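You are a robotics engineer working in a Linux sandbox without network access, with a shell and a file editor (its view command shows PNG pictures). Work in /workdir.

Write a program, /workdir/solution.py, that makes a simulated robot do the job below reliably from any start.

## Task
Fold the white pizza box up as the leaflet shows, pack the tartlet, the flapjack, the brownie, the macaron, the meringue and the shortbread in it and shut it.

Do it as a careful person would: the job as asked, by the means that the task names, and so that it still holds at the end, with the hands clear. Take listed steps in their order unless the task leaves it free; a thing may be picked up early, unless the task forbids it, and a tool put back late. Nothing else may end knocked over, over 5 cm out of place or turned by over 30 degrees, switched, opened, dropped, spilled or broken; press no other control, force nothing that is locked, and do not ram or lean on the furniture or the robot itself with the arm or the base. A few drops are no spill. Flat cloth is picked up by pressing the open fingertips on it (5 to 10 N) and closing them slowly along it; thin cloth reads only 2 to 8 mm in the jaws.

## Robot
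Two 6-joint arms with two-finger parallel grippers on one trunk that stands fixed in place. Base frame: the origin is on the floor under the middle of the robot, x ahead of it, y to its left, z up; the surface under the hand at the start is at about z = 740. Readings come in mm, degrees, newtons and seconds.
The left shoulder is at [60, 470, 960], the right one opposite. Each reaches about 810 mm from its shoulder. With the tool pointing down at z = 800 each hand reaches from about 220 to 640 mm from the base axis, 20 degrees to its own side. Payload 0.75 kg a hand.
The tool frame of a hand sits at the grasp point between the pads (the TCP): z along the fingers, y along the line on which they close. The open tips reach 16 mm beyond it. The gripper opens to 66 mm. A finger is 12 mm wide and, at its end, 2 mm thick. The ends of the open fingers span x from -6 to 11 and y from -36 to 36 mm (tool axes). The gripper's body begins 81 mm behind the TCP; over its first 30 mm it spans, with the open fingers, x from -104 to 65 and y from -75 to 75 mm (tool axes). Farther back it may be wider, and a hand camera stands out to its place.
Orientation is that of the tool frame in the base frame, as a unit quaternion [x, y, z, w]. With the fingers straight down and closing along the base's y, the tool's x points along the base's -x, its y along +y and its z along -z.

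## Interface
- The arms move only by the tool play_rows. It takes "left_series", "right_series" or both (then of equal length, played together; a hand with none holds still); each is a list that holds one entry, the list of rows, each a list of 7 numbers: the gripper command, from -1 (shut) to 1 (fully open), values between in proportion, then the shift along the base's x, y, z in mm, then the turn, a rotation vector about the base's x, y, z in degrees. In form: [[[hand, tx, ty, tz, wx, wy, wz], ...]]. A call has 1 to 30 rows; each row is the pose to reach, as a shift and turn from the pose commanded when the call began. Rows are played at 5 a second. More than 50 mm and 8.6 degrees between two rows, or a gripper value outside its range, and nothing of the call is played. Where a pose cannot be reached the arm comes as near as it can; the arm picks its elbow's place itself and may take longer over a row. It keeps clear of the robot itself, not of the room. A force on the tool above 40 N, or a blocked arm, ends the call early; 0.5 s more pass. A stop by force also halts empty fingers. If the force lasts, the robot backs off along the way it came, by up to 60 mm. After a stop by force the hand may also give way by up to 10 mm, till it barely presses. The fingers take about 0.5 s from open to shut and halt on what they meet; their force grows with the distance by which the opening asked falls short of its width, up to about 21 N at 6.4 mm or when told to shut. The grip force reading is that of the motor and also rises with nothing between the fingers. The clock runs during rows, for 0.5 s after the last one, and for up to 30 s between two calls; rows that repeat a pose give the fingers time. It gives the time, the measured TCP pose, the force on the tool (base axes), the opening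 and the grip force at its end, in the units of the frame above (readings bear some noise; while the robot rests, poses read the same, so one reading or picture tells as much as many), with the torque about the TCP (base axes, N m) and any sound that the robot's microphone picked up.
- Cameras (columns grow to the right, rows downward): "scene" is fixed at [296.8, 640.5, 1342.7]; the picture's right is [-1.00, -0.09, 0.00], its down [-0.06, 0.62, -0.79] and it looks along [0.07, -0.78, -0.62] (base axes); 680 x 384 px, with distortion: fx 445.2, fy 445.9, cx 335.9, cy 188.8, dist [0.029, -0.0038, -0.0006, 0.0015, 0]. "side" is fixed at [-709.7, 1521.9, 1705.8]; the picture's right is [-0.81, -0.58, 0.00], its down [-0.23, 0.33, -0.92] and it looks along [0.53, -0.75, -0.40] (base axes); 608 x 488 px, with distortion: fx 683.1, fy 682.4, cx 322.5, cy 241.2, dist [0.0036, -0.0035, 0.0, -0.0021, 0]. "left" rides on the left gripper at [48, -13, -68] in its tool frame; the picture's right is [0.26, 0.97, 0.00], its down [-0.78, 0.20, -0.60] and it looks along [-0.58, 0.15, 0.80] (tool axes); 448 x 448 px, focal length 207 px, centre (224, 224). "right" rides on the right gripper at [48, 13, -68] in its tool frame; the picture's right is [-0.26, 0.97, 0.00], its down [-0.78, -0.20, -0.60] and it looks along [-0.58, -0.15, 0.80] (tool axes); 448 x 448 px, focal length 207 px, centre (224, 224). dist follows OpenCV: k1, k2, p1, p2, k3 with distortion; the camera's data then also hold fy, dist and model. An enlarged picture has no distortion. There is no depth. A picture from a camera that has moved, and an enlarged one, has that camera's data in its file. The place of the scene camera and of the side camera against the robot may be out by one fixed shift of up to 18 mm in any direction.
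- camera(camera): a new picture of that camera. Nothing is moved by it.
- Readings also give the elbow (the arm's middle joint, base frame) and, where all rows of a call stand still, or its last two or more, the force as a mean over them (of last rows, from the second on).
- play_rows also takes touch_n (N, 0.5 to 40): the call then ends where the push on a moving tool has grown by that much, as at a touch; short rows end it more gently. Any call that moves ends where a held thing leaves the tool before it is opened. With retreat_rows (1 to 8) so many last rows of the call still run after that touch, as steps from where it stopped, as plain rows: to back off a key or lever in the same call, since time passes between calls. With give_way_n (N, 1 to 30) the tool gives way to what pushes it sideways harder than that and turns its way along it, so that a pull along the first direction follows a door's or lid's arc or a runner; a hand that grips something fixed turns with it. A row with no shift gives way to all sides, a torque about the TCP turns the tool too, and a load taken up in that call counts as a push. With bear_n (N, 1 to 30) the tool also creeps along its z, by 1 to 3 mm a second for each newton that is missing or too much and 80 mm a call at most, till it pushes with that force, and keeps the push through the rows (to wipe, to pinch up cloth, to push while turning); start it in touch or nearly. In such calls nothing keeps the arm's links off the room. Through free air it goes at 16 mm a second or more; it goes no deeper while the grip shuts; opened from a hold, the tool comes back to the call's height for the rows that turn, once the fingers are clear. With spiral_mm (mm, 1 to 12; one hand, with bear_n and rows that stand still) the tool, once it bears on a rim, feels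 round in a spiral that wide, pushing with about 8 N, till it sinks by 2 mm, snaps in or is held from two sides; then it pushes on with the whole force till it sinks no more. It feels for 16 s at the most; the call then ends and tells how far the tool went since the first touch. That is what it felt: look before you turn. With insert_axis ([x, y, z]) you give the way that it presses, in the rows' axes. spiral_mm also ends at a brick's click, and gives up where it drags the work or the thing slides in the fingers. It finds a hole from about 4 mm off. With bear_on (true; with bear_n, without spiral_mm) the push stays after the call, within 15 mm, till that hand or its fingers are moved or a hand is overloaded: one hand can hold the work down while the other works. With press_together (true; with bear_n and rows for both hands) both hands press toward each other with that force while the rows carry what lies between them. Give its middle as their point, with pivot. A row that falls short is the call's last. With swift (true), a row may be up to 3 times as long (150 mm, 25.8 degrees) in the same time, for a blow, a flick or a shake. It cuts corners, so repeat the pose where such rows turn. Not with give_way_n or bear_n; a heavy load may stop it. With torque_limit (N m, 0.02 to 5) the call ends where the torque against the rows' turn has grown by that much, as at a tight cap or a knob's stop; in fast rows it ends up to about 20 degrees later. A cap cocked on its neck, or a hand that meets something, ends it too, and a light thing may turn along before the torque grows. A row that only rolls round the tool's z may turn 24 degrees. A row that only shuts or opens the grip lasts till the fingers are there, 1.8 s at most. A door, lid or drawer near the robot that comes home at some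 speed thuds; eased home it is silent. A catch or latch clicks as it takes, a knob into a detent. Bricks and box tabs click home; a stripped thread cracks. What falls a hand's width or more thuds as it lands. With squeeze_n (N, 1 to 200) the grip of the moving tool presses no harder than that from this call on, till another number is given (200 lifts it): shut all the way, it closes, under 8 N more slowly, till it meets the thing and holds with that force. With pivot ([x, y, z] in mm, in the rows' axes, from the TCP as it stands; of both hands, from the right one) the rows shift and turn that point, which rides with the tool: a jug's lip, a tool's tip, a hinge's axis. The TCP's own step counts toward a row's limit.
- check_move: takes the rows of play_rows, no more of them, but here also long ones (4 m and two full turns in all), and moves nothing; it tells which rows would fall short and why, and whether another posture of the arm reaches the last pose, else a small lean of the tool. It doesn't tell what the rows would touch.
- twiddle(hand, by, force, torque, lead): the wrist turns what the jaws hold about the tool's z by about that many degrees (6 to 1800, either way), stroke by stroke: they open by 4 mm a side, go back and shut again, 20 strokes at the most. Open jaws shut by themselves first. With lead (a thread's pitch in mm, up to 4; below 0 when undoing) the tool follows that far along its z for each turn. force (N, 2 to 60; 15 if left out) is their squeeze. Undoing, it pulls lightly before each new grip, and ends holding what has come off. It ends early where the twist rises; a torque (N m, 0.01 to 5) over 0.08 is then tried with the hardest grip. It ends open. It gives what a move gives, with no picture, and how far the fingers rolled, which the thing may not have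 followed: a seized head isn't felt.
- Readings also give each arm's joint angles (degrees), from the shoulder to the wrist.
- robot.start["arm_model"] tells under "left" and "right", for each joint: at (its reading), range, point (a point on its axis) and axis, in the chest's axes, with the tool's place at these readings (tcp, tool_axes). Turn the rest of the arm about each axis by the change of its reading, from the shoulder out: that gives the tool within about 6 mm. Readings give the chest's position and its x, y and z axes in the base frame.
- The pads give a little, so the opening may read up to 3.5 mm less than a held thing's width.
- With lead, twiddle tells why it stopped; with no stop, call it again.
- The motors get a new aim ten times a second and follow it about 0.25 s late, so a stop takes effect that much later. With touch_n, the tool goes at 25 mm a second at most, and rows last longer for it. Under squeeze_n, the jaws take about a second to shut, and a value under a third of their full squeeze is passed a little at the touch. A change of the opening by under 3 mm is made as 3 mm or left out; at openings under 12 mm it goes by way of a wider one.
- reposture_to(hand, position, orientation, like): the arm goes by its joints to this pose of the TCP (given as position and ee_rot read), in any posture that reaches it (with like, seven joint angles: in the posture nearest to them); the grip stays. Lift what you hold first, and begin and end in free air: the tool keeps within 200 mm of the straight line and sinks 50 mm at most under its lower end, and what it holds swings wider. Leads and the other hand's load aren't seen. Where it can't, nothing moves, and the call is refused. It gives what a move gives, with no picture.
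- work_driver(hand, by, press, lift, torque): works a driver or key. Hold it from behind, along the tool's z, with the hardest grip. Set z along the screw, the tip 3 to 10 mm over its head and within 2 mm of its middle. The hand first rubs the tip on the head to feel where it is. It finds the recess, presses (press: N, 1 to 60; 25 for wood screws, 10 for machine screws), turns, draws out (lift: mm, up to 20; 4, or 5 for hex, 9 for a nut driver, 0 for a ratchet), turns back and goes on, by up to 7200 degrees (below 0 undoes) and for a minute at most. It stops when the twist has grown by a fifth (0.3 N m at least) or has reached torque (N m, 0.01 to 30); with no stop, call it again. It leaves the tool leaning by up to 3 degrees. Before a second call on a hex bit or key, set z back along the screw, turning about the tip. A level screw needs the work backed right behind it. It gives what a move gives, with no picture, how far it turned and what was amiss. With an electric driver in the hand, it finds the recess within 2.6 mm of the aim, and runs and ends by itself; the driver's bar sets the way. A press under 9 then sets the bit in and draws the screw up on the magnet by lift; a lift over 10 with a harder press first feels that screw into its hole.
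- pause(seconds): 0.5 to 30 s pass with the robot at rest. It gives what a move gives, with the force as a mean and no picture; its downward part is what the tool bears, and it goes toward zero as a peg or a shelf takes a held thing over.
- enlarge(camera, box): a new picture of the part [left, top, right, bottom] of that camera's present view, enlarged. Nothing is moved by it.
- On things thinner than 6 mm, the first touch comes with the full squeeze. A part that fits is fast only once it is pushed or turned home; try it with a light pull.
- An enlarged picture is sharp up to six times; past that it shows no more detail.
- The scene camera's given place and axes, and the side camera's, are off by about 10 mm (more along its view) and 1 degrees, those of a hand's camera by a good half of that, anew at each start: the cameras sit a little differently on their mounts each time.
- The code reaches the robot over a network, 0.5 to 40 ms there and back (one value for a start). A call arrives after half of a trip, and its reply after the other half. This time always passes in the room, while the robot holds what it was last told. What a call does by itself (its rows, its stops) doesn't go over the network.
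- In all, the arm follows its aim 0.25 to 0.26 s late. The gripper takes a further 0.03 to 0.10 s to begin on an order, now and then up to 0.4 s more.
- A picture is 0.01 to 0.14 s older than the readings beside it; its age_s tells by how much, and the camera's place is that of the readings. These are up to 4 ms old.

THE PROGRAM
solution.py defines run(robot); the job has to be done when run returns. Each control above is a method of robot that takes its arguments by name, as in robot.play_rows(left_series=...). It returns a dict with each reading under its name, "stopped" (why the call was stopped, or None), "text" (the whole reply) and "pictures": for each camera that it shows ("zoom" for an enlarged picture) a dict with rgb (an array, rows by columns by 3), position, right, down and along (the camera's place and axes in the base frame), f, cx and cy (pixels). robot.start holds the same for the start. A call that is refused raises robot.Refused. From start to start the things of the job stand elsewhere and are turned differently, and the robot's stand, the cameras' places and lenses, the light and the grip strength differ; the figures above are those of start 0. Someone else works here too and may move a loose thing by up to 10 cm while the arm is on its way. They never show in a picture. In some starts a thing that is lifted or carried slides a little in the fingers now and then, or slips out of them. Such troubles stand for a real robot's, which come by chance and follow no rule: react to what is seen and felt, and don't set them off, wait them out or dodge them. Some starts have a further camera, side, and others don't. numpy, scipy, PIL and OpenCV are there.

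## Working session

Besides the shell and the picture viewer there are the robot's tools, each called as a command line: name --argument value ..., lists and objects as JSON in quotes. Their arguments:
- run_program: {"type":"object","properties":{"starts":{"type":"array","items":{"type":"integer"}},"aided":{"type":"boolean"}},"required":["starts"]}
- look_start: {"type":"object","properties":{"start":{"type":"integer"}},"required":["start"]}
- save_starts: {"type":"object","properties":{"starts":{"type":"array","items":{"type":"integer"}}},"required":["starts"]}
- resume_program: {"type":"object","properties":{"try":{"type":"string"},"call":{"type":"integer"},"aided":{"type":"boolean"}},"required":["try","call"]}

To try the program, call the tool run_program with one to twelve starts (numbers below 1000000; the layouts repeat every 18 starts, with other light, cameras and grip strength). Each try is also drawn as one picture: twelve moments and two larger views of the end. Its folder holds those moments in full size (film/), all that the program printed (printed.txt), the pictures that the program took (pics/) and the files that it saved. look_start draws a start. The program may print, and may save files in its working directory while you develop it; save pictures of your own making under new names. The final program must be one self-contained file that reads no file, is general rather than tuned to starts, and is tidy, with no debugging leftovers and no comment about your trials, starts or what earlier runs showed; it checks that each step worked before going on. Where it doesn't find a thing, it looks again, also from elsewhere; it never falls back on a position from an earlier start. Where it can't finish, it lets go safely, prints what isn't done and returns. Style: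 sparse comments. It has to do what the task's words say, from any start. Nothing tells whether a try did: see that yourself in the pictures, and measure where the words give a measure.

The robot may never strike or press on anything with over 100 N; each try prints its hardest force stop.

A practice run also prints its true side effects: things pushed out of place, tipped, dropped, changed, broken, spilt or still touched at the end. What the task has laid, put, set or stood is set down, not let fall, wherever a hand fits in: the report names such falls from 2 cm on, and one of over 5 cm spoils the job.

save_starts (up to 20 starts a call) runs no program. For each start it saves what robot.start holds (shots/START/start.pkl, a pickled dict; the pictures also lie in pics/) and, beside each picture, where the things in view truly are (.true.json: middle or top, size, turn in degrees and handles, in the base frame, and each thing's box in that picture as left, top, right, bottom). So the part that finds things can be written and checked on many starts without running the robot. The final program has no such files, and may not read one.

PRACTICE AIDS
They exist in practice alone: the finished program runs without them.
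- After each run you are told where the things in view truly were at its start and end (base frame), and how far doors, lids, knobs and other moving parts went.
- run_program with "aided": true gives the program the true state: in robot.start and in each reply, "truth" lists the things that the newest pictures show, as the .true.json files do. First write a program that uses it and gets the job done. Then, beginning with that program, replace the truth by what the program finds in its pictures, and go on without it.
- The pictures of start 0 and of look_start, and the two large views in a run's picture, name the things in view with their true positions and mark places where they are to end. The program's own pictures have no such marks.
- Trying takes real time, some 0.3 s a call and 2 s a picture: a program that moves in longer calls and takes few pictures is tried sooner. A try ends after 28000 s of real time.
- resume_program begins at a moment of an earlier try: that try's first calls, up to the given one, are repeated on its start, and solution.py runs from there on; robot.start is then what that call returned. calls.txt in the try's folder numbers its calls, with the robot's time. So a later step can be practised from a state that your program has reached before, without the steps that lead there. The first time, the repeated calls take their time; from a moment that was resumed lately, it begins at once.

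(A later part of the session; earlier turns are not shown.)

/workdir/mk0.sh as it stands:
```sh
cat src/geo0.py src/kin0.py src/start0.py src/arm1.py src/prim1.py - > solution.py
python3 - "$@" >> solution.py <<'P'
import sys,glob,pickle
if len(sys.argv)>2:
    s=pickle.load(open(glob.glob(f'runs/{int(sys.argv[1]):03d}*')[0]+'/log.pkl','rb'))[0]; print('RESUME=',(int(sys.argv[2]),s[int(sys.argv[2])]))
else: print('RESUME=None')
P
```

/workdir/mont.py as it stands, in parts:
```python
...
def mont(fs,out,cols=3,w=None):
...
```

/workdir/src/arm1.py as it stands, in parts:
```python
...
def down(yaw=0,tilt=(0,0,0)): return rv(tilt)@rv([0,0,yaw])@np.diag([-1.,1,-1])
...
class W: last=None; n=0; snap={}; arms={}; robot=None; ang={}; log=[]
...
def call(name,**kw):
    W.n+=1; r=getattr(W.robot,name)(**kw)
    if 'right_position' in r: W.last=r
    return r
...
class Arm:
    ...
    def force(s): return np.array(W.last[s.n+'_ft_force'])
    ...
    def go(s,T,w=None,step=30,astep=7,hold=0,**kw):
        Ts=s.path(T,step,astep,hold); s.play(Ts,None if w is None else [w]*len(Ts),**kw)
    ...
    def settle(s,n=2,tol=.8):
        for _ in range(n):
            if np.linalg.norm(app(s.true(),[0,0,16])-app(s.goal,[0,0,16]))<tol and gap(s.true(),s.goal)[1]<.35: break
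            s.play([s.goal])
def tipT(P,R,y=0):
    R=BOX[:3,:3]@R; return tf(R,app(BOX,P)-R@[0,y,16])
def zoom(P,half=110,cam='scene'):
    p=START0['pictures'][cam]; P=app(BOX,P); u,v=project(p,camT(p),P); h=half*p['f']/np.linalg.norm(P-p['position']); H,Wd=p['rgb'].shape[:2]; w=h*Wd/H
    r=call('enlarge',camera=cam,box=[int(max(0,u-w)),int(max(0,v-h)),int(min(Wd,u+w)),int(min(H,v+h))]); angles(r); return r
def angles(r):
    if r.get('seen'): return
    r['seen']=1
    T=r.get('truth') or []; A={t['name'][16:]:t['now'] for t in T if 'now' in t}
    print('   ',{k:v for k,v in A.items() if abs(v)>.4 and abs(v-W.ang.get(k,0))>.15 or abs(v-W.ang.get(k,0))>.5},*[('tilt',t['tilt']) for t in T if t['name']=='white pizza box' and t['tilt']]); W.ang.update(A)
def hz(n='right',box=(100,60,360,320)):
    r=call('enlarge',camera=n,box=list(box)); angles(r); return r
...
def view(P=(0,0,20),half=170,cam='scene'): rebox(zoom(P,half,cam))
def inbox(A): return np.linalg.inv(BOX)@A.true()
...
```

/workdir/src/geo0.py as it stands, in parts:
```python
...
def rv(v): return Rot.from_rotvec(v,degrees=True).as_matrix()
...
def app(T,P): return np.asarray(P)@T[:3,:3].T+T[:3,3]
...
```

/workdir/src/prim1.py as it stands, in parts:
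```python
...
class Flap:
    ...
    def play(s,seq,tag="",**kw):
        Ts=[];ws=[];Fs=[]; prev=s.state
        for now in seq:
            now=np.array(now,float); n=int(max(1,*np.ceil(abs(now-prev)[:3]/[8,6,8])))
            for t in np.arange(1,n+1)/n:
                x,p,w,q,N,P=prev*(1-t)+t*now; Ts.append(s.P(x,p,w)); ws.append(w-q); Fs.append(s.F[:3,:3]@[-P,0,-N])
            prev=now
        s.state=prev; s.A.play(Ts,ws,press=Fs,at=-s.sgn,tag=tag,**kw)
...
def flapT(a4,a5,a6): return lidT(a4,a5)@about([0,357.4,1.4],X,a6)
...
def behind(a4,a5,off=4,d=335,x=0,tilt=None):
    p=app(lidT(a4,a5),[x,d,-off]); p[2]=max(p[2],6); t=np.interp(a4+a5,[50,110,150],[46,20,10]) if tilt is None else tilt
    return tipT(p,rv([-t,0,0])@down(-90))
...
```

```bash
cd /workdir; cat src/prim1.py; grep -v RESUME= solution.py | sed -n '/^def main/,$p'
```

```text
class Stopped(Exception): pass
def cs(a): return np.array([np.cos(np.radians(a)),np.sin(np.radians(a))])
def polar(th,r,off=1.4): return np.array([0,1.4])+r*cs(th)+off*cs(th-90)
class Flap:
    def __init__(s,A,name,H,deg,L,sgn=1,lean=0):
        s.A=A; s.name=name; s.F=tf(rv([0,0,deg]),[*H,0]); s.L=L; s.sgn=sgn; s.lean=lean; s.dz=0; s.dpsi=0
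    def P(s,x,psi,w,z=2.8):
        lam=s.lean*np.clip(psi/25,0,1); R=s.F[:3,:3]@rv([0,-psi-s.dpsi,0])@rv([lam,0,0])@down(-90*s.sgn)
        return tipT(app(s.F,[x,0,z+s.dz+2.2*max(0,cs(psi)[1])+5.1*abs(cs(lam)[1])*cs(psi)[0]]),R,-s.sgn*w/2)
    def tip(s,side):
        return app(np.linalg.inv(BOX@s.F)@s.A.true(),[0,side*s.sgn*s.A.width()/2,16])
    def look(s,half=60): return zoom(app(s.F,[10,0,20]),half)
    def play(s,seq,tag="",**kw):
        Ts=[];ws=[];Fs=[]; prev=s.state
        for now in seq:
            now=np.array(now,float); n=int(max(1,*np.ceil(abs(now-prev)[:3]/[8,6,8])))
            for t in np.arange(1,n+1)/n:
                x,p,w,q,N,P=prev*(1-t)+t*now; Ts.append(s.P(x,p,w)); ws.append(w-q); Fs.append(s.F[:3,:3]@[-P,0,-N])
            prev=now
        s.state=prev; s.A.play(Ts,ws,press=Fs,at=-s.sgn,tag=tag,**kw)
    def hover(s,x,psi,w,high=None):
        A=s.A
        if high: A.fly(s.P(x,psi,w,high),w=w)
        A.go(s.P(x,psi,w,8),w=w,step=15); A.settle(2,1); s.state=np.array([x,psi,w,0,0,0.])
    def touch(s,x,th,psi):
        e=polar(th,s.L)-[x,2.8]; d=e@cs(psi+90); return e@cs(psi)-.115*max(d,0),d
    def roll(s,x,th0,psi0,psis):
        from scipy.optimize import brentq
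        d0=s.touch(x,th0,psi0)[1]; out=[]
        for a in psis:
            th=brentq(lambda t:s.touch(x,t,a)[1]-d0,a-20,a+90); out.append((a,s.touch(x,th,a)[0],th))
        return out
    def st(s): print('      out',s.tip(1),'in',s.tip(-1))
    def step(s,seq,N,P=0,**kw):
        s.play([(x,a,w,q,N+s.bias,P) for x,a,w,q in seq],**kw); s.bias=float(np.clip(s.bias+.6*(N-s.A.force()[2]),-6,14))
        if W.last['stopped']: raise Stopped
    def feel(s,x=-12,high=70):
        w=min(65.5,s.L-x+6); v=-np.degrees(2.8/w); s.dz=s.dpsi=0; s.bias=3; s.rest=0
        s.hover(x,v-2,w,high)
        s.A.go(s.P(x,v-2,w,2.8+w*.035),press=10,at=s.sgn); s.h1=s.tip(1)[2]
        s.play([(x,v+2,w,0,12,0)]); s.h2=s.tip(-1)[2]
        s.dz=s.h2-2.8; s.dpsi=np.degrees((s.h1-s.dz)/w); print('   dz %.1f dpsi %.1f'%(s.dz,s.dpsi))
    def outer(s,x,w):
        return s.P(x,-np.degrees(2.8/w)-2,w,2.8+w*.035)
    def stroke(s,x,*a,**k):
        try: return s.stroke1(x,*a,**k)
        except Stopped:
            A=s.A; A.play([A.goal]*2,[66,66],squeeze_n=200); A.go(tf(None,[0,0,40])@A.goal); A.sync(); s.hover(x,-5,66); s.bias=0; return 0
    def stroke1(s,x,psis,G,N,P,drag=.6,first=False):
        A=s.A; w0=s.L-x; w=min(65.5,w0+6); v=-np.degrees(2.8/w0); up=tf(None,[0,0,6]); x0=x+w0+5-w
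        A.play([up@A.goal,up@s.outer(x0,w),up@s.outer(x0,w)],[s.state[2],w,w],squeeze_n=200)
        A.play([s.outer(x0,w)]*2+[s.outer(x-1,w0),s.outer(x-3,w0),s.outer(x-4,w0)],[w,w,w0,w0,w0],press=[s.F[:3,:3]@f for f in np.array([[0,0,-7]]*2+[[-3,0,-7]]*3)],at=s.sgn)
        s.x=x; x=s.tip(-1)[0]; s.state=np.array([x,v-2,w0,0,8,2]); a0=v-.15 if first else v+1.5
        for i in range(3):
            s.step([(x,a0,w0,0)],N-3,2); o,k=s.tip(1)[2]-s.h1,s.tip(-1)[2]-s.h2
            if not first or k<.3 and o<.25 and abs(A.force()[2]-N+3)<5: break
            a0-=np.degrees((o-k)/w0)+.1*np.sign(o-k)*(max(o,k)>.25)
        s.state[3]=100; s.step([(x,a0,w0,100)]*4,N-3,P/2,squeeze_n=G); log=['%.1f'%(A.width()-w0)]
        for seg in psis:
            w=A.width(); p=s.state[1]
            if w<.8 or first and w<w0-10: break
            x=s.tip(-1)[0]; s.state[[0,2]]=x,w; f=lambda a:max(w-(cs(p+4)[0]-cs(a+4)[0])*14,min(w,2.6))
            s.step([(x-drag*(i+1)/len(seg),a,f(a),100) for i,a in enumerate(seg)],N if w>8 else 8,P if w>8 else 0)
            log.append('%d:%.1f/%d'%(seg[-1],A.width(),A.force()[2]))
        print('   x %.1f seat %.1f %.1f bias %.0f'%(x-s.x,o,k,s.bias),*log); s.look()
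        return A.width()
    def back(s,w2=64):
        x=s.tip(-1)[0]; a=s.state[1]; w=s.A.width(); s.state=np.array([x,a,w,0,10,0]); X=s.x if w>20 else -3
        s.play([(x,a,w+4,0,6,0),(x,a,w+6,0,5,0),(x,a*.8,max(w+6,w2-12),0,5,0),((x+X)/2,a/3,w2,0,6,0),(X,0,w2,0,6,0),(X,0,w2,0,6,-2)],squeeze_n=200)
        s.A.go(tf(None,[0,0,8])@s.A.goal); rebox()
    def fold(s,hold=30):
        s.feel(); x=-12 if s.L>44 else -15
        for i in range(6):
            w=s.stroke(x,[[-2,-1],[0,1.5,3],[5,7,9],[11,13,15],[17,19,21],[23,25]],12,21,7,first=True); s.back()
            if w>s.L-x-10: break
        for i in range(4):
            w=s.stroke(x,np.linspace(2,48,12).reshape(4,3),12,17,5,1)
            if i and w>8:
                x1=s.tip(-1)[0]; s.step([(x1,48,w/2,100),(x1,48,3,100),(x1,48,3,100),(x1,48,3,100)],10,squeeze_n=200,tag='shut'); w=s.A.width()
            if .8<w<8: break
            s.back()
        x1=s.tip(-1)[0]; s.step([(x1,50,3,100)]*2,10,squeeze_n=200,tag='pinch'); s.look()
        if hold: call('pause',seconds=hold); s.look()
        s.back(60); s.away()
    def flatten(s,rho,top=166,wait=12,high=None,N=23):
        A=s.A; xa=max(s.L*cs(rho)[0]+7-60,-s.L-12); s.bias=2
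        if high: A.fly(s.P(xa,15,65,high),w=65)
        A.go(s.P(xa,15,65,s.L),w=65); A.go(s.P(xa,15,65,8),step=15); s.state=np.array([xa,15,65,0,0,0.])
        s.step([(xa,15,65,0)]*2,N); seq=[]
        for a in np.linspace(rho,top,12):
            for r in np.arange(s.L-8,8,-1):
                d=polar(a,r)-[xa,4]; psi=np.degrees(np.arctan2(d[1],d[0]))
                if psi<38 and np.hypot(*d)>14: break
            seq.append((xa,psi,min(65,np.hypot(*d)),0))
        for k in range(0,12,3): s.step(seq[k:k+3],N,tag='over'); s.look()
        call('pause',seconds=wait); s.look(); x=s.tip(-1)[0]
        s.step([(x,*q[1:]) for q in seq[-1:1:-1]]+[(x,20,65,0)],12); A.go(s.P(x,20,65,10),hold=1); A.go(s.P(x,15,65,s.L+25),step=15)
    def away(s):
        s.A.go(tf(None,[0,0,70])@s.A.goal,step=20)
def lean(n,P,deg):
    u=np.array([60,470 if n=='left' else -470,0])-app(BOX,P); u[2]=0; u/=np.linalg.norm(u)
    return BOX[:3,:3].T@down(np.degrees(np.arctan2(-u[1],-u[0])),np.cross([0,0,1],u)*deg)
def hold(A,P,deg=25,F=22,R=None):
    R=lean(A.n,P,deg) if R is None else R; P=np.array(P,float)
    A.fly(tipT(P+[0,0,60],R),w=0); A.go(tipT(P+[0,0,10],R),step=15); A.go(tipT(P,R),press=F,hold=1,tag='hold')
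def unhold(A,h=60):
    A.go(tf(None,[0,0,8])@A.goal,hold=1); A.go(tf(None,[0,0,h])@A.goal)
def roll(A,T):
    p=T[:3,3]-A.K.pt[1]; az=np.degrees(np.arctan2(p[1],p[0])); yaw=np.degrees(np.arctan2(-T[1,0]-T[0,1],T[1,1]-T[0,0]))
    return (az-yaw+180)%360-180
def ear(A,sx,sy,wait=15,N=20):
    S=np.array([sx,sy])
    def P(a,g,w,psi,z=0):
        c=cs(g)*S; R=rv([0,0,np.degrees(np.arctan2(c[1],c[0]))])@rv([0,-psi,0])@down(-90*sgn)
        return tipT([*(a+[101.5,103.2])*S,2.8+z],R,-sgn*w/2)
    def sweep(a,gs,N,tag=''):
        ws=[np.clip(-a@cs(g)+np.sqrt((a@cs(g))**2+100),11,65) for g in gs]
        A.play([P(a,g,w,np.interp(w,[9,30],[3,7])) for g,w in zip(gs,ws)],ws,press=N,at=-sgn,tag=tag); return gs[-1],ws[-1],7
    a=np.array([-36,5.]); b=np.array([-33,-27.])
    sgn=1; sgn=1 if abs(roll(A,P(a,80,64,0)))<90 else -1
    A.fly(P(a,25,65,7,70),w=65); A.go(P(a,25,65,7,8),step=15); A.go(P(a,25,65,7),press=N,at=-sgn,hold=1,tag='')
    sweep(a,[*np.linspace(29,84,12),84],N); zoom([sx*90,sy*100,20],80)
    e=sweep(a,[*np.linspace(78,42,7),42],N/2); A.go(P(a,*e,7),hold=1); rebox()
    A.go(P(b,72,65,7,7),w=65,step=10); A.go(P(b,72,65,7),press=N,at=-sgn,hold=1,tag='')
    sweep(b,[*np.linspace(77,130,12),130],N); zoom([sx*90,sy*100,20],80)
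    call('pause',seconds=wait)
    e=sweep(b,[*np.linspace(124,84,8),84],N/2)
    A.go(P(b,*e,8)); A.go(P(b,*e,70),step=20)
def drag(A,P,to,yaw,N=8):
    P=np.array([*P,2.8]); R=down(90); R=R if abs((BOX[:3,:3]@R)[0,0]+1)<1 else down(-90)
    A.fly(tipT(P+[0,0,60],R),w=64); A.go(tipT(P+[0,0,8],R),step=15); A.go(tipT(P,R),press=N,hold=1)
    d=np.r_[to,740]-BOX[:3,3]; BOX[:]=tf(rv([0,0,yaw]),[*to,740]); A.go(tipT(P,R),press=BOX[:3,:3].T@(d/np.linalg.norm(d)*.45*N-[0,0,N]),step=12,astep=1.5,hold=1,tag='drag'); unhold(A); rebox()
def pin(A,P,lean=20,F=24,yaw=90):
    R=rv([-lean,0,0])@down(yaw); P=np.array([*P,2.8+5*cs(lean)[1]])
    print('roll',roll(A,tipT(P,R)))
    A.fly(tipT(P+[0,0,80],R),w=60); A.go(tipT(P+[0,0,8],R),step=15); A.go(tipT(P,R),press=F,hold=1,tag='pin')
class Front:
    def __init__(s,A,x=0):
        s.A=A; s.x=x; s.sgn=1; s.F=np.zeros(3); s.side=1; s.dz=0; s.lean=0
        if abs(roll(A,s.P(0,50,0,0)))>90: s.sgn=-1
    def P(s,y,z,tau,w):
        return tipT([s.x,y-106.6,z+s.dz],rv([0,0,-90])@rv([0,tau,0])@rv([s.lean,0,0])@down(-90*s.sgn),-s.side*s.sgn*w/2)
    def tip(s): return app(inbox(s.A),[0,-s.side*s.sgn*s.A.width()/2,16])+[0,106.6,-s.dz]
    def track(s,seq,gain=.7,lim=27,tag='',**kw):
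        Ts=[];ws=[]
        for now in seq:
            now=np.array(now,float); n=int(max(1,*np.ceil(abs(now-s.state)/[7,7,5,10])))
            for t in np.arange(1,n+1)/n: x=s.state*(1-t)+t*now; Ts.append(s.P(*x)); ws.append(x[3])
            s.state=now
        s.A.play(Ts,ws,press=s.F+1e-6,at=-s.side*s.sgn,**kw); t=s.tip(); e=np.array([s.x,*now[:2]])-t
        print('  ',now.astype(int),'tip',t.round().astype(int),'ff',s.F[1:].round().astype(int),'F',(BOX[:3,:3].T@s.A.force()).round().astype(int),'w',s.A.width())
        s.F[1:]+=gain*e[1:]; s.F*=min(1,lim/(np.linalg.norm(s.F)+1e-9))
        if W.last['stopped']: raise Stopped
    def look(s): zoom([0,-110,40],110)
    def at(s,*x): s.state=np.array(x,float); s.F[:]=0; s.A.go(s.P(*x),w=x[3],step=15)
    def lift(s):
        A=s.A; s.side=-1; t=(27,60); A.fly(s.P(-110,70,*t),w=60); s.at(-110,8,*t); A.settle()
        s.F[:]=0,0,-7; s.track([(-110,1,*t)]*2,0); s.dz+=s.tip()[2]-1
        for k in range(4):
            s.F[:]=0,4,-7; s.track([(-105,1,*t),(-96,1,*t),(-96,1,*t)],0)
            s.F[:]=0,8,-5; s.track([(-94,1,*t)]*2,0)
            if s.tip()[1]>-94: break
            s.F[:]=0,9,0; s.track([(y,z,*t) for y,z in ((-99,3),(-99,6),(-98.5,10),(-98,14),(-97,18),(-95,22),(-92,26),(-88,30),(-86-k,33))],0); s.look()
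            call('pause',seconds=3); s.F[:]=0; s.track([(-100,20,*t),(-110,8,*t)],0); s.look()
            s.F[:]=0,0,-7; s.track([(-110,1,*t)]*2,0)
        s.F[:]=0,6,-2; s.track([(-80,2,*t),(-66,6,*t)],0); s.look()
        s.F[:]=0,5,3; s.track([(-56,16,*t),(-46,28,*t),(-30,40,*t),(-18,44,*t)],0); s.look()
        s.F[:]=0; s.track([(-50,40,*t),(-90,40,*t)],0); s.at(-125,70,*t); s.side=1; s.look()
    def over(s):
        s.at(-115,70,30,0); s.at(-108,20,30,0)
        s.F[:]=0,3,0; s.track([(-75,35,30,0),(-55,52,30,0),(-35,64,30,0),(-15,76,30,0)],0)
        s.track([(0,80,30,0),(12,80,30,14)]); s.look()
        for p in [(24,74,30,30),(34,63,30,42),(38,50,30,48),(39,44,28,48)]:
            s.track([p],.5); s.look()
X=np.array([1.,0,0])
def lidT(a4,a5): return about([0,106.4,1.4],X,a4)@about([0,154.6,1.4],X,a5)
def flapT(a4,a5,a6): return lidT(a4,a5)@about([0,357.4,1.4],X,a6)
def ear3(A,sx,sy,rest,wait=10,N=20,top=152,lam=10):
    S=np.array([sx,sy]); t0=12*cs(rest+90)+9*cs(rest); u=-28; a=np.array([u,max(-56,t0[1]-np.sqrt(65**2-(t0[0]-u)**2))])
    def P(t,z=0):
        d=t-a; w=np.hypot(*d); c=d/w*S; R=rv([0,0,np.degrees(np.arctan2(c[1],c[0]))])@rv([0,-min(7,np.degrees(5/w)),0])@rv([-lam*sx*sy,0,0])@down(-90*sgn)
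        return tipT([*(a+[101.5,103.2])*S,2.8+z+5*cs(lam)[1]],R,-sgn*w/2),min(w,66)
    def tip(th,r):
        n=cs(th); p=r*cs(th+90); c=(p-a)/np.hypot(*(p-a)); return p+n*(1.4+8*abs(c[0]*n[1]-c[1]*n[0]))
    sgn=1; sgn=1 if abs(roll(A,P(tip(120,30))[0]))<90 else -1
    print('anchor',a)
    A.fly(P(t0,70)[0],w=65); A.go(P(t0,8)[0],step=15); A.go(P(t0)[0],press=N,at=-sgn,hold=1)
    pts=[tip(t,np.interp(t,[rest,120],[14,28])) for t in np.linspace(rest,top,14)]
    Ts,ws=zip(*map(P,pts+pts[-1:])); A.play(Ts,ws,press=N,at=-sgn,tag='ear3'); zoom([sx*90,sy*100,20],80); call('pause',seconds=wait)
    Ts,ws=zip(*map(P,pts[:3:-1]+[t0])); A.play(Ts,ws,press=N/2,at=-sgn); A.go(P(t0,8)[0]); A.go(P(t0,70)[0],step=20)
def behind(a4,a5,off=4,d=335,x=0,tilt=None):
    p=app(lidT(a4,a5),[x,d,-off]); p[2]=max(p[2],6); t=np.interp(a4+a5,[50,110,150],[46,20,10]) if tilt is None else tilt
    return tipT(p,rv([-t,0,0])@down(-90))
def raise_lid(R,L):
    Rl=rv([0,12,0])@rv([35,0,0])@down(-90)
    hold(L,(10,0,5),F=22,R=Rl)
    a6=W.ang['lid flap']
    def G(a,d=357.4+20): return tipT(app(flapT(a,0,a6),[0,d,1.4]),rv([min(a+a6-90,50),0,0])@down(180))
    R.fly(G(0,440),w=30); R.go(G(0),step=15); R.settle(); R.play([G(0)]*6,[0]*6,tag='pinch',squeeze_n=10)
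    R.play([G(t) for t in np.linspace(3,56,18)],tag='lift'); call('pause',seconds=8)
    R.play([G(t) for t in np.linspace(54,36,5)],tag='back'); R.play([G(36)]*3,[60]*3,squeeze_n=200); R.go(G(36,440),step=15); hz()
    T=behind(0,0,d=400); R.fly(tf(None,[0,0,120])@T,w=0); R.go(T,tag='low'); R.go(behind(0,0),step=15,tag='under')
    for seg in (np.linspace((5,8),(90,12),20),np.linspace((90,16),(90,30),4)):
        R.play([behind(*a) for a in seg],tag='push')
    call('pause',seconds=10)
    R.play([behind(*a) for a in np.linspace((90,30),(30,8),16)],tag='back'); view((0,50,120),230); unhold(L,90)
def main(R,L):
    def big(): angles(call('enlarge',camera='side',box=[260,200,460,360]))
    ear3(R,-1,1,67); view((0,200,20),250)
    f=Flap(R,'lid flap',(0,357.4),90,39.6,-1); f.flatten(W.ang['lid flap'],top=146,wait=4,high=70); view((0,200,20),250)
    raise_lid(R,L)
    Rl=rv([0,10,0])@rv([30,0,0])@down(-90); y=-99
    L.go(tipT([0,y,75],Rl)); L.go(tipT([0,y,60],Rl),step=10); L.settle(); L.go(tipT([0,y,54],Rl),press=14,hold=1,tag='top')
    for seg in (np.linspace((35,10,335),(88,14,335),12),np.linspace((90,16,330),(90,35,290),8),np.linspace((90,38,280),(90,64,240),8)):
        R.play([behind(a,b,4,d) for a,b,d in seg],tag='push')
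    big()
    for a,F in ((72,2),(78,4),(82,6),(85,8)):
        R.go(behind(90,a,2,240),press=[0,-1,-F],step=8,hold=1,tag='press'); big()
        if R.force()[2]>18: return
    L.go(tipT([0,y-8,62],Rl)); L.go(tipT([0,-135,80],Rl)); big()
    R.go(behind(90,90,2,250),press=[0,-1,-12],step=8,hold=1,tag='press'); big()
    call('pause',seconds=10)
    R.go(behind(90,80,2,250),step=5); R.go(behind(90,90,90,250)); big(); call('pause',seconds=20); big(); view((0,0,30),150)
```

```bash
cd /workdir; python3 -c "import pickle;print(sorted(pickle.load(open('runs/069_start0/log.pkl','rb'))[0])[-25:])"; tail -32 runs/069_start0/printed.txt; tail -22 runs/069_start0/calls.txt | cut -c1-150; ls runs/069_start0/pics | tail; cat mont.py
```

```text
[793, 795, 796, 797, 799, 800, 801, 802, 803, 805, 806, 807, 808, 809, 810, 811, 812, 813, 814, 815, 816, 818, 820, 822, 824]
#775 r over [  3 331  13] e [ 2.5  0.9 -0.8] 0.5 F [ 3  2 23] w 30.7 0.1 
    {'lid flap': 127.1}
#777 r over [  2 327  10] e [ 2.4  0.7 -1. ] 0.6 F [ 3  2 23] w 20.2 0.0 
    {'lid flap': 149.0}
    {'lid flap': 147.2}
    {'lid flap': 85.6}
    box [425. -76.] 175.2 3
#787 l hold [12 -4  1] e [ 2.  -3.8 -3.9] 0.8 F [ 5 -8 25] w 0.0 14.5 
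#792 r pinch [ -1 358  23] e [-1.3 -0.5  1.6] 0.3 F [-2  1  1] w 2.2 16.7 
#793 r lift [ -1 232 221] e [-0.6  1.2 -1. ] 0.4 F [ 1  3 -1] w 2.6 10.8 
#795 r back [ -1 299 166] e [-0.8 -0.2  0. ] 0.4 F [-2 -1  0] w 2.2 10.9 
    {'back wall': 10.7, 'lid flap': 85.0}
#800 r low [  0 400   7] e [0.3 0.3 0.7] 0.2 F [4 2 8] w 0.0 16.6 
#801 r under [ -1 336   7] e [-0.5  1.   0.6] 0.4 F [-2  2 -1] w 0.0 16.3 
#802 r push [  0  74 227] e [-0.4  0.1 -0.1] 0.1 F [ 2  3 -1] w 0.0 16.6 
#803 r push [ -2  22 208] e [-1.6  0.9 -0.3] 0.2 F [ 3  3 -2] w 0.0 16.7 
#805 r back [  1 293 132] e [ 1.4 -0.9 -0.1] 0.2 F [-1  0  1] w 0.0 16.4 
    {'lid': 12.0}
    box [425.4 -77.1] 175.4 4
#813 l top [   4 -101   50] e [ 4.4 -2.5 -3.7] 0.9 F [ 2 -3 12] w 0.0 14.1 
#814 r push [ -1  77 225] e [-0.8  1.5 -2. ] 0.2 F [ 4  2 -1] w 0.0 16.4 
#815 r push [ -2  33 166] e [-1.7 -0.6  2.1] 0.3 F [2 2 1] w 0.0 16.7 
#816 r push [ 0 30 93] e [ 0.1 -2.2  1.4] 0.4 F [0 0 2] w 0.0 16.4 
    {'lid': 61.0, 'back wall': 90.5}
#818 r press [ 0 29 78] e [ 0.1  2.3 -1.2] 0.4 F [4 5 4] w 0.0 16.2 
    {'lid': 70.4, 'lid flap': 85.7}
#820 r press [-1 26 72] e [-0.6  2.4  1.3] 0.0 F [1 4 5] w 0.0 16.4 
    {'lid flap': 97.7, 'lid': 74.9}
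#822 r press [ 0 25 67] e [-0.2  2.4  2.6] 0.0 F [ 2  7 11] w 0.0 16.6 
    {'wall top': 79.0, 'lid flap': 94.7, 'lid': 77.9, 'front wall': 90.5}
#824 r press [ 0 24 67] e [-0.4  2.8  6.9] 0.1 F [ 7 10 19] w 0.0 17.1 
    {'lid flap': 94.9, 'lid': 77.6, 'front wall': 90.3, 'back wall': 91.0}
804 1150.5 s pause
805 1154.2 s play_rows
806 1154.3 s enlarge
807 1155.4 s play_rows
808 1156.6 s play_rows
809 1158.0 s play_rows
810 1159.0 s play_rows
811 1159.7 s play_rows
812 1160.4 s play_rows
813 1161.4 s play_rows
814 1164.3 s play_rows
815 1166.5 s play_rows
816 1168.6 s play_rows
817 1168.7 s enlarge
818 1169.8 s play_rows
819 1169.8 s enlarge
820 1171.0 s play_rows
821 1171.0 s enlarge
822 1172.0 s play_rows
823 1172.0 s enlarge
824 1173.0 s play_rows
825 1173.0 s enlarge
893_zoom.json
893_zoom.png
895_zoom.json
895_zoom.png
897_zoom.json
897_zoom.png
899_zoom.json
899_zoom.png
901_zoom.json
901_zoom.png
import sys,glob
from PIL import Image, ImageDraw
def mont(fs,out,cols=3,w=None):
    ims=[Image.open(f).convert('RGB') for f in fs]
    if w: ims=[i.resize((w,int(i.height*w/i.width)),Image.LANCZOS) for i in ims]
    W=max(i.width for i in ims);H=max(i.height for i in ims)
    cols=min(cols,len(ims))
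    M=Image.new('RGB',(W*cols,H*((len(ims)+cols-1)//cols)))
    for k,(i,f) in enumerate(zip(ims,fs)):
        ImageDraw.Draw(i).text((3,3),f.split('/')[-1][:-4],fill=(0,255,0)); M.paste(i,((k%cols)*W,(k//cols)*H))
    M.save(out)
if __name__=='__main__':
    run=sorted(glob.glob('runs/*'))[-1] if sys.argv[1]=='-' else glob.glob(f'runs/{int(sys.argv[1]):03d}*')[0]
    fs=[]
    for pat in sys.argv[2].split(','): fs+=[f for f in sorted(glob.glob(f'{run}/pics/{pat}.png')) if '/000_' not in f]
    print(run,len(fs))
    mont(sorted(fs),'v/m.png',int(sys.argv[3]) if len(sys.argv)>3 else 3,int(sys.argv[4]) if len(sys.argv)>4 else None)
```

View /workdir/start0/pics/000_scene.png

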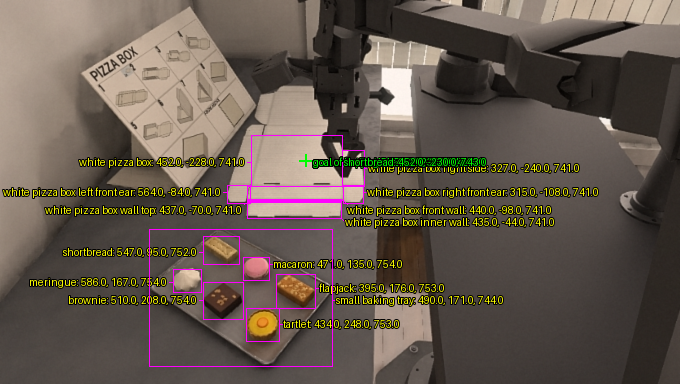

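```bash
cd /workdir; sh mk0.sh 69 820 <<'E'
def main(R,L):
    def big(): angles(call('enlarge',camera='side',box=[300,240,420,336]))
    Rl=rv([0,10,0])@rv([30,0,0])@down(-90); y=-99
    hz('left',(60,60,390,390))
    R.go(behind(90,79,2,240),press=[0,-1,-4],step=8,hold=1,tag='press'); big(); hz('left',(60,60,390,390))
    L.go(tipT([0,y-8,60],Rl),step=3,tag='out'); big(); L.go(tipT([0,-135,80],Rl)); big()
    for a,F in ((83,4),(87,6),(90,10)):
        R.go(behind(90,a,2,250),press=[0,-1,-F],step=8,hold=1,tag='press'); big()
        if R.force()[2]>22: break
    call('pause',seconds=10); big()
    R.go(behind(90,80,2,250),step=5); big(); R.go(behind(90,90,110,250)); big(); call('pause',seconds=20); big(); view((0,0,30),150)
E
```

```text
(no output)
```

resume_program --try "069_start0" --call 820 --aided true

```text
start 0: the program ran to its end; ended at 1212 s after 23 calls; force stops 0; side effects: tb box lid is still touched; picture: runs/070_start0/film.png
truly, at the start (base frame, mm): white pizza box middle [452.0, -228.0, 741.0], turned -175.0 degrees; tartlet middle [434.0, 248.0, 753.0], turned -114.0 degrees; white pizza box inside top [452.0, -230.0, 743.0], turned -175.0 degrees; flapjack middle [395.0, 176.0, 753.0], turned -30.0 degrees; brownie middle [510.0, 208.0, 754.0], turned -123.0 degrees; macaron middle [471.0, 135.0, 754.0], turned -111.0 degrees; meringue middle [586.0, 167.0, 754.0], turned -25.0 degrees; shortbread middle [547.0, 95.0, 752.0], turned -32.0 degrees; white pizza box right front ear middle [315.0, -108.0, 741.0], turned to -0.0 degrees (shut 90.0, open 0.0); white pizza box right side middle [327.0, -240.0, 741.0], turned to 0.0 degrees (shut 90.0, open 0.0); white pizza box front wall middle [440.0, -98.0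, 741.0], turned to -0.0 degrees (shut 90.0, open 0.0); small baking tray middle [490.0, 171.0, 744.0], turned -118.0 degrees; white pizza box wall top middle [437.0, -70.0, 741.0], turned to 0.0 degrees (shut 90.0, open 0.0); white pizza box inner wall middle [435.0, -44.0, 741.0], turned to 0.0 degrees (shut 90.0, open 0.0); white pizza box right back ear middle [339.0, -369.0, 741.0], turned to 0.0 degrees (shut 90.0, open 0.0); white pizza box left front ear middle [564.0, -84.0, 741.0], turned to -0.0 degrees (shut 90.0, open 0.0)
truly, at the end (base frame, mm): white pizza box middle [429.0, -52.0, 741.0], turned 174.0 degrees; tartlet middle [434.0, 248.0, 753.0], turned -114.0 degrees; white pizza box inside top [429.0, -54.0, 743.0], turned 174.0 degrees; flapjack middle [395.0, 176.0, 753.0], turned -30.0 degrees; brownie middle [510.0, 208.0, 754.0], turned -123.0 degrees; macaron middle [471.0, 135.0, 754.0], turned -111.0 degrees; meringue middle [586.0, 167.0, 754.0], turned -25.0 degrees; shortbread middle [547.0, 95.0, 752.0], turned -32.0 degrees; white pizza box wall top middle [439.0, 51.0, 790.0], turned to 78.9 degrees (shut 90.0, open 0.0); white pizza box lid flap middle [431.0, -34.0, 936.0], turned to 85.7 degrees (shut 90.0, open 0.0); white pizza box lid middle [423.0, -112.0, 867.0], turned to 57.5 degrees (shut 90.0, open 0.0); white pizza box front wall middle [440.0, 54.0, 766.0], turned to 89.5 degrees (shut 90.0, open 0.0); white pizza box inner wall middle [439.0, 47.0, 767.0], turned to 100.1 degrees (shut 90.0, open 0.0); white pizza box right lid wing middle [329.0, -85.0, 858.0], turned to 94.0 degrees (shut 90.0, open 0.0); white pizza box left lid wing middle [519.0, -105.0, 858.0], turned to 95.9 degrees (shut 90.0, open 0.0);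 small baking tray middle [490.0, 171.0, 744.0], turned -118.0 degrees
truly, parts that move: white pizza box right front ear turns from 90 (shut) to 0 (open) degrees: -0 at the start, -0 to 90.7 on the way, 90.7 at the end; white pizza box right side turns from 90 (shut) to 0 (open) degrees: 0 at the start, 0 to 88.7 on the way, 88.7 at the end; white pizza box front wall turns from 90 (shut) to 0 (open) degrees: -0 at the start, -0 to 90.5 on the way, 89.5 at the end; white pizza box wall top turns from 90 (shut) to 0 (open) degrees: 0 at the start, 0 to 79.3 on the way, 78.9 at the end; white pizza box inner wall turns from 90 (shut) to 0 (open) degrees: 0 at the start, 0 to 100.1 on the way, 100.1 at the end; white pizza box right back ear turns from 90 (shut) to 0 (open) degrees: 0 at the start, 0 to 103.1 on the way, 102.9 at the end; white pizza box left front ear turns from 90 (shut) to 0 (open) degrees: -0 at the start, -0 to -0 on the way, -0 at the end; white pizza box back wall turns from 90 (shut) to 0 (open) degrees: 0 at the start, -0.1 to 91 on the way, 71.2 at the end
    {'lid flap': 97.9, 'lid': 75.0}
#822 r press [ 0 25 67] e [-0.3  1.3 -1.8] 0.0 F [2 5 4] w 0.0 16.7 
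    {'wall top': 79.0, 'lid flap': 93.8, 'lid': 77.9, 'front wall': 90.5, 'inner wall': 100.0, 'right front ear': 90.7}
    {}
#825 l out [   1 -106   58] e [ 1.1  0.9 -2. ] 0.4 F [-3  3 -1] w 0.0 14.3 
    {'lid flap': 92.9, 'front wall': 89.5}
    {}
#829 r press [-1 16 68] e [-1.1  3.6  3. ] 0.3 F [2 6 9] w 0.0 16.7 
    {'lid flap': 92.6}
#831 r press [-3 13 67] e [-2.7  1.5  9.5] 0.7 F [ 5  9 18] w 0.0 16.4 
    {'lid flap': 92.8}
#833 r press [-3 12 67] e [-2.9  1.3 14.4] 0.8 F [ 4  9 26] w 0.0 16.2 
    {'lid': 77.5, 'lid flap': 93.1, 'back wall': 91.0}
    {}
    {'lid': 77.2, 'lid flap': 85.9, 'back wall': 89.4}
    {'lid': 57.5, 'lid flap': 85.7, 'back wall': 71.2}
    {}
    {}
    box [429. -52.] 174.1 2
```

```bash
cd /workdir; ls runs/070_start0/pics | grep png; python3 - <<'E'
from mont import mont
import glob
fs=sorted(glob.glob('runs/070_start0/pics/*zoom.png'))
mont(fs[:9],'v/m.png',3,500)
E
```

```text
898_zoom.png
900_zoom.png
901_zoom.png
903_zoom.png
905_zoom.png
907_zoom.png
909_zoom.png
911_zoom.png
913_zoom.png
915_zoom.png
917_zoom.png
919_zoom.png
920_zoom.png
```

View /workdir/v/m.png

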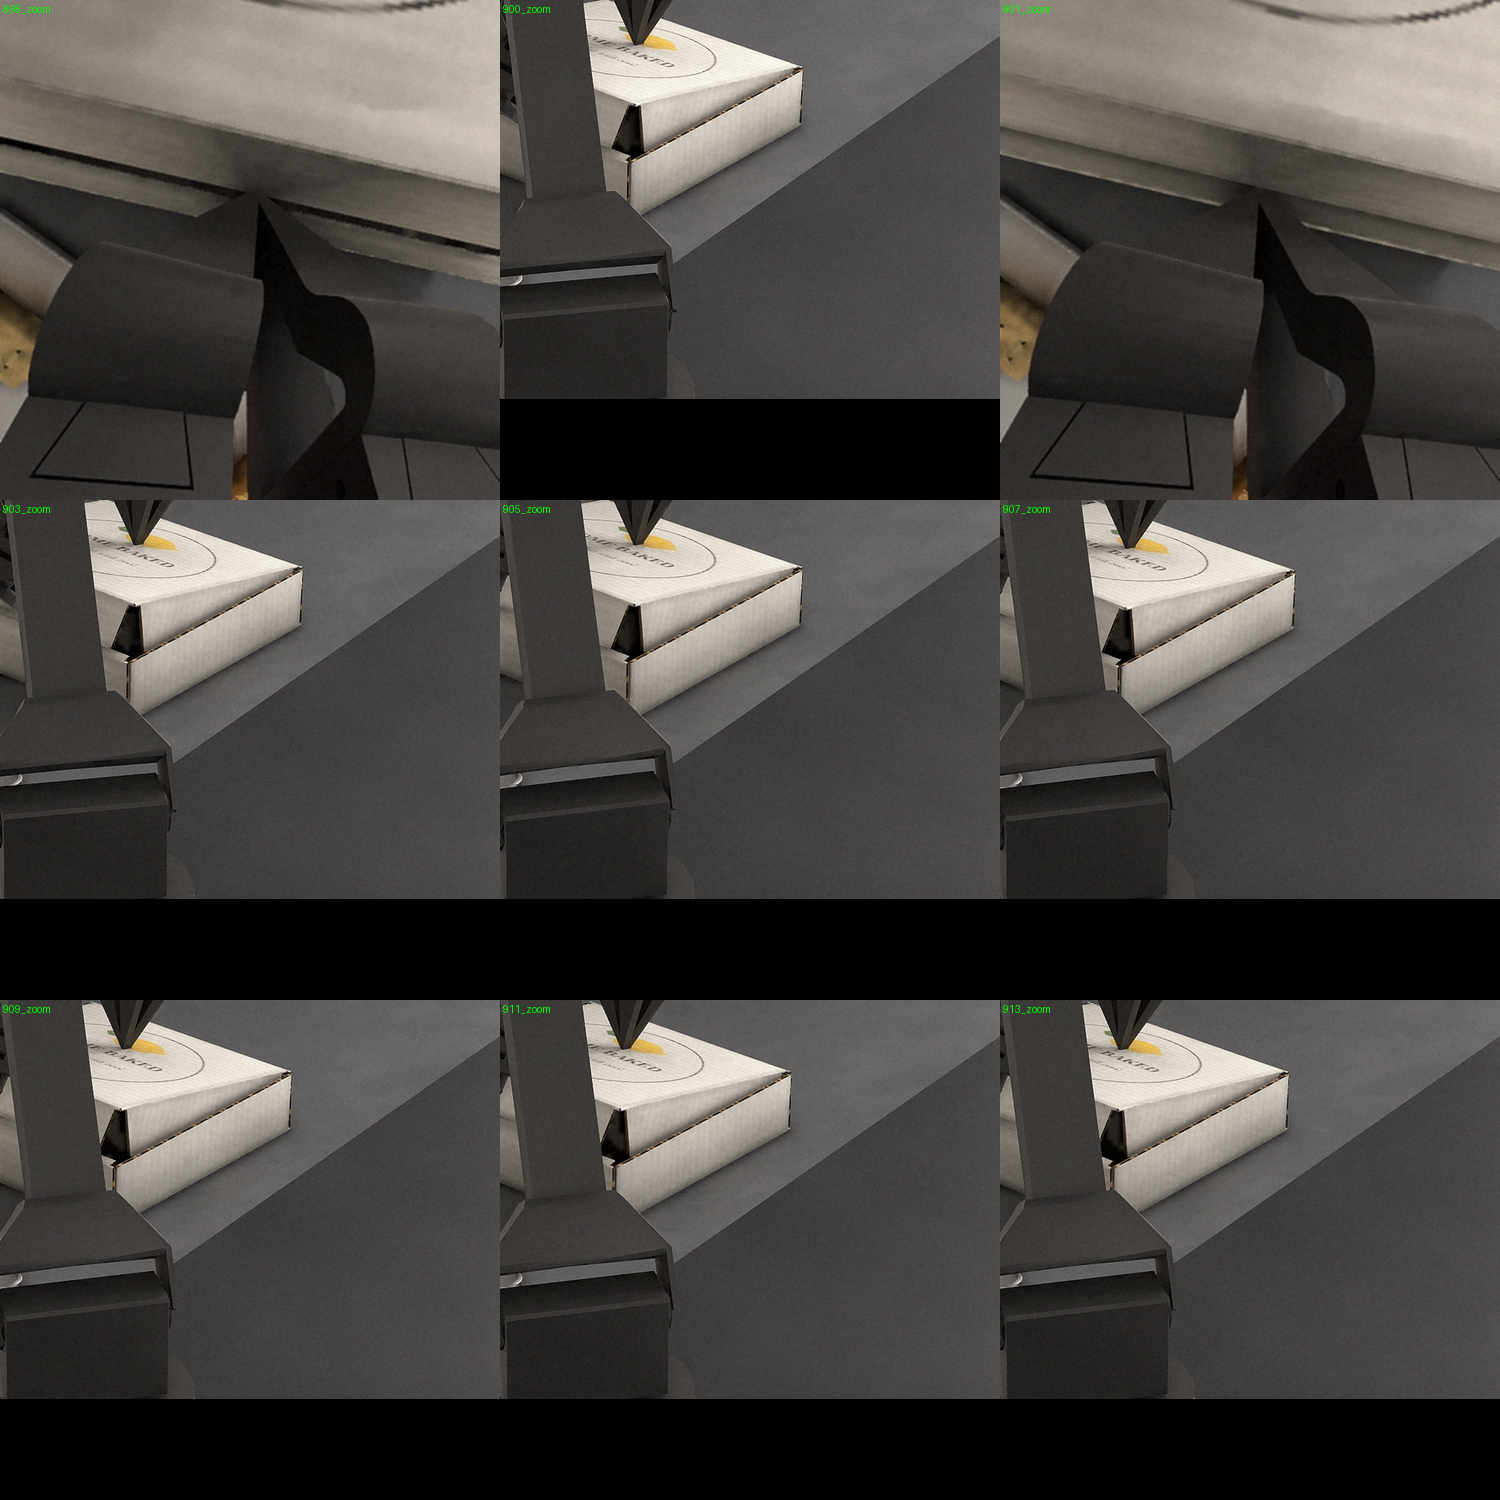

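```bash
cd /workdir; sh mk0.sh 69 820 <<'E'
def main(R,L):
    def big(): angles(call('enlarge',camera='side',box=[290,240,410,336]))
    Rl=rv([0,10,0])@rv([30,0,0])@down(-90); y=-99
    L.go(tipT([0,-99,57],Rl),hold=1,tag='up'); L.go(tipT([0,-96,57],Rl),step=2,hold=1,tag='in'); big()
    R.go(behind(90,81,2,240),press=[0,0,-4],step=8,hold=1,tag='press'); big()
    L.go(tipT([0,-104,57],Rl),step=3,hold=1,tag='out');  L.go(tipT([0,-104,53],Rl),press=14,hold=1,tag='top'); big()
    for a,F in ((85,4),(88,6),(90,10)):
        R.go(behind(90,a,2,250),press=[0,0,-F],step=8,hold=1,tag='press'); big()
        if R.force()[2]>22: break
    call('pause',seconds=10); big()
    L.go(tipT([0,-110,62],Rl)); L.go(tipT([0,-135,100],Rl))
    R.go(behind(90,80,2,250),step=5); big(); R.go(behind(90,90,110,250)); big(); call('pause',seconds=20); big(); view((0,0,30),150)
E
```

```text
(no output)
```

resume_program --try "069_start0" --call 820 --aided true

```text
start 0: the program ran to its end; ended at 1215 s after 25 calls; force stops 0; side effects: none; picture: runs/071_start0/film.png
truly, at the start (base frame, mm): white pizza box middle [452.0, -228.0, 741.0], turned -175.0 degrees; tartlet middle [434.0, 248.0, 753.0], turned -114.0 degrees; white pizza box inside top [452.0, -230.0, 743.0], turned -175.0 degrees; flapjack middle [395.0, 176.0, 753.0], turned -30.0 degrees; brownie middle [510.0, 208.0, 754.0], turned -123.0 degrees; macaron middle [471.0, 135.0, 754.0], turned -111.0 degrees; meringue middle [586.0, 167.0, 754.0], turned -25.0 degrees; shortbread middle [547.0, 95.0, 752.0], turned -32.0 degrees; white pizza box right front ear middle [315.0, -108.0, 741.0], turned to -0.0 degrees (shut 90.0, open 0.0); white pizza box right side middle [327.0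, -240.0, 741.0], turned to 0.0 degrees (shut 90.0, open 0.0); white pizza box front wall middle [440.0, -98.0, 741.0], turned to -0.0 degrees (shut 90.0, open 0.0); small baking tray middle [490.0, 171.0, 744.0], turned -118.0 degrees; white pizza box wall top middle [437.0, -70.0, 741.0], turned to 0.0 degrees (shut 90.0, open 0.0); white pizza box inner wall middle [435.0, -44.0, 741.0], turned to 0.0 degrees (shut 90.0, open 0.0); white pizza box right back ear middle [339.0, -369.0, 741.0], turned to 0.0 degrees (shut 90.0, open 0.0); white pizza box left front ear middle [564.0, -84.0, 741.0], turned to -0.0 degrees (shut 90.0, open 0.0)
truly, at the end (base frame, mm): white pizza box middle [425.0, -77.0, 741.0], turned 175.0 degrees; tartlet middle [434.0, 248.0, 753.0], turned -114.0 degrees; white pizza box inside top [425.0, -79.0, 743.0], turned 175.0 degrees; flapjack middle [395.0, 176.0, 753.0], turned -30.0 degrees; brownie middle [510.0, 208.0, 754.0], turned -123.0 degrees; macaron middle [471.0, 135.0, 754.0], turned -111.0 degrees; meringue middle [586.0, 167.0, 754.0], turned -25.0 degrees; shortbread middle [547.0, 95.0, 752.0], turned -32.0 degrees; white pizza box wall top middle [433.0, 26.0, 790.0], turned to 79.0 degrees (shut 90.0, open 0.0); white pizza box lid flap middle [433.0, 17.0, 790.0], turned to 90.1 degrees (shut 90.0, open 0.0); white pizza box front wall middle [434.0, 29.0, 766.0], turned to 89.5 degrees (shut 90.0, open 0.0); white pizza box inner wall middle [433.0, 22.0, 767.0], turned to 100.0 degrees (shut 90.0, open 0.0); white pizza box lid middle [425.0, -85.0, 800.0], turned to 87.2 degrees (shut 90.0, open 0.0); small baking tray middle [490.0, 171.0, 744.0], turned -118.0 degrees; white pizza box left lid wing middle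 [520.0, -88.0, 781.0], turned to 95.9 degrees (shut 90.0, open 0.0); white pizza box right lid wing middle [330.0, -73.0, 781.0], turned to 94.0 degrees (shut 90.0, open 0.0)
truly, parts that move: white pizza box right front ear turns from 90 (shut) to 0 (open) degrees: -0 at the start, -0 to 89.6 on the way, 89.6 at the end; white pizza box right side turns from 90 (shut) to 0 (open) degrees: 0 at the start, 0 to 88.7 on the way, 88.7 at the end; white pizza box front wall turns from 90 (shut) to 0 (open) degrees: -0 at the start, -0 to 89.6 on the way, 89.5 at the end; white pizza box wall top turns from 90 (shut) to 0 (open) degrees: 0 at the start, 0 to 79.2 on the way, 79 at the end; white pizza box inner wall turns from 90 (shut) to 0 (open) degrees: 0 at the start, 0 to 100 on the way, 100 at the end; white pizza box right back ear turns from 90 (shut) to 0 (open) degrees: 0 at the start, 0 to 0 on the way, 0 at the end; white pizza box left front ear turns from 90 (shut) to 0 (open) degrees: -0 at the start, -0 to -0 on the way, -0 at the end; white pizza box lid flap turns from 90 (shut) to 0 (open) degrees: 96.9 at the start, 89.1 to 105.7 on the way, 90.1 at the end
#821 l up [  -1 -104   53] e [-1.2 -5.3 -3.7] 0.6 F [ 0 -1 -1] w 0.0 14.8 
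#822 l in [ -3 -99  57] e [-2.9 -2.9 -0.3] 0.3 F [ 2 -4  0] w 0.0 14.3 
    {'lid flap': 105.3, 'wall top': 79.0, 'lid': 78.1, 'inner wall': 100.0}
#824 r press [ 0 25 64] e [ 0.5  2.7 -2.2] 0.4 F [1 3 3] w 0.0 16.5 
    {'lid flap': 105.7, 'lid': 81.0, 'back wall': 90.1}
#826 l out [   0 -103   56] e [ 0.4  0.9 -1.1] 0.2 F [-3  3 -2] w 0.0 14.5 
#827 l top [   5 -107   47] e [ 4.6 -3.3 -6.3] 1.1 F [ 2 -2 13] w 0.0 14.3 
    {'lid flap': 94.5, 'lid': 81.4}
#829 r press [ 1 17 56] e [ 1.   5.  -5.1] 1.0 F [2 4 2] w 0.0 16.5 
    {'lid': 86.8, 'lid flap': 92.8, 'back wall': 90.5}
#831 r press [ 1 16 52] e [ 1.3  4.5 -4. ] 0.9 F [1 4 5] w 0.0 16.0 
    {'lid': 89.5, 'lid flap': 90.8}
#833 r press [ 1 15 50] e [ 0.7  4.1 -3.3] 0.8 F [ 1  4 10] w 0.0 16.8 
    {'lid': 91.3, 'lid flap': 89.1}
    {}
    {'lid': 87.2, 'lid flap': 90.1, 'back wall': 87.0}
    {}
    {}
    {}
    box [425.  -77.1] 175.1 2
```

```bash
cd /workdir; python3 -c "import pickle;print(sorted(pickle.load(open('runs/066_start0/log.pkl','rb'))[0])[-25:])"; tail -12 runs/066_start0/printed.txt; sh mk0.sh 66 807 <<'E'
def main(R,L):
    def big(): angles(call('enlarge',camera='side',box=[290,240,410,336]))
    print(inbox(L)[:3,3],inbox(R)[:3,3],W.ang)
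    Rl=rv([0,10,0])@rv([35,0,0])@down(-90); y=-103
    L.go(tipT([0,y,95],Rl)); L.go(tipT([0,y,60],Rl),step=10); L.settle(); L.go(tipT([0,y,54],Rl),press=12,hold=1,tag='top')
    for seg in (np.linspace((35,10,335),(88,14,335),12),np.linspace((90,16,330),(90,35,290),8),np.linspace((90,38,280),(90,62,240),8)):
        R.play([behind(a,b,4,d) for a,b,d in seg],tag='push')
    L.go(tipT([0,-108,62],Rl)); L.go(tipT([0,-135,75],Rl)); R.go(behind(90,73,3,240),step=8,hold=1,tag='push'); big()
    def face(a5,a6,r): return tipT(app(flapT(90,a5,a6),[0,357.4+r,0])+[0,-4,2],Rl)
    L.play([face(73,a,32) for a in np.linspace(62,103,9)],tag='flap'); L.settle(); big()
    for a,r in ((76,30),(79,27),(81,22)):
        R.go(behind(90,a,3,240),step=8,tag='push'); L.go(face(a,102,r),tag='flap'); big()
    L.go(tipT([0,-135,80],Rl),step=8); big()
    for a,F in ((85,2),(88,4),(90,8)):
        R.go(behind(90,a,2,250),press=[0,0,-F],step=8,hold=1,tag='press'); big()
        if R.force()[2]>22: break
    call('pause',seconds=10); big()
    R.go(behind(90,80,2,250),step=5); big(); R.go(behind(90,90,110,250)); big(); call('pause',seconds=20); big(); view((0,0,30),150)
E
```

```text
[792, 793, 794, 795, 796, 797, 799, 800, 802, 803, 806, 807]
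#799 r push [  2  72 228] e [ 2.2 -1.7  1.1] 0.3 F [2 1 0] w 0.0 14.9 
    {'lid': 11.4, 'back wall': 90.4}
    box [425.  -78.3] 175.6 4
    {}
#802 r push [ -5  -7 190] e [-4.9 10.8  8.9] 0.8 F [10 16  9] w 0.0 15.2 
    {'lid flap': 69.3, 'lid': 38.7}
    box [428.1 -77.2] 175.8 4
    {}
#806 r back [  1 294 126] e [ 0.9  0.6 -6.3] 0.8 F [-2 -1  1] w 0.0 14.6 
    {'lid flap': 68.6, 'lid': 17.8, 'back wall': 40.7}
    box [428.3 -77.1] 176.0 4
    {}
```

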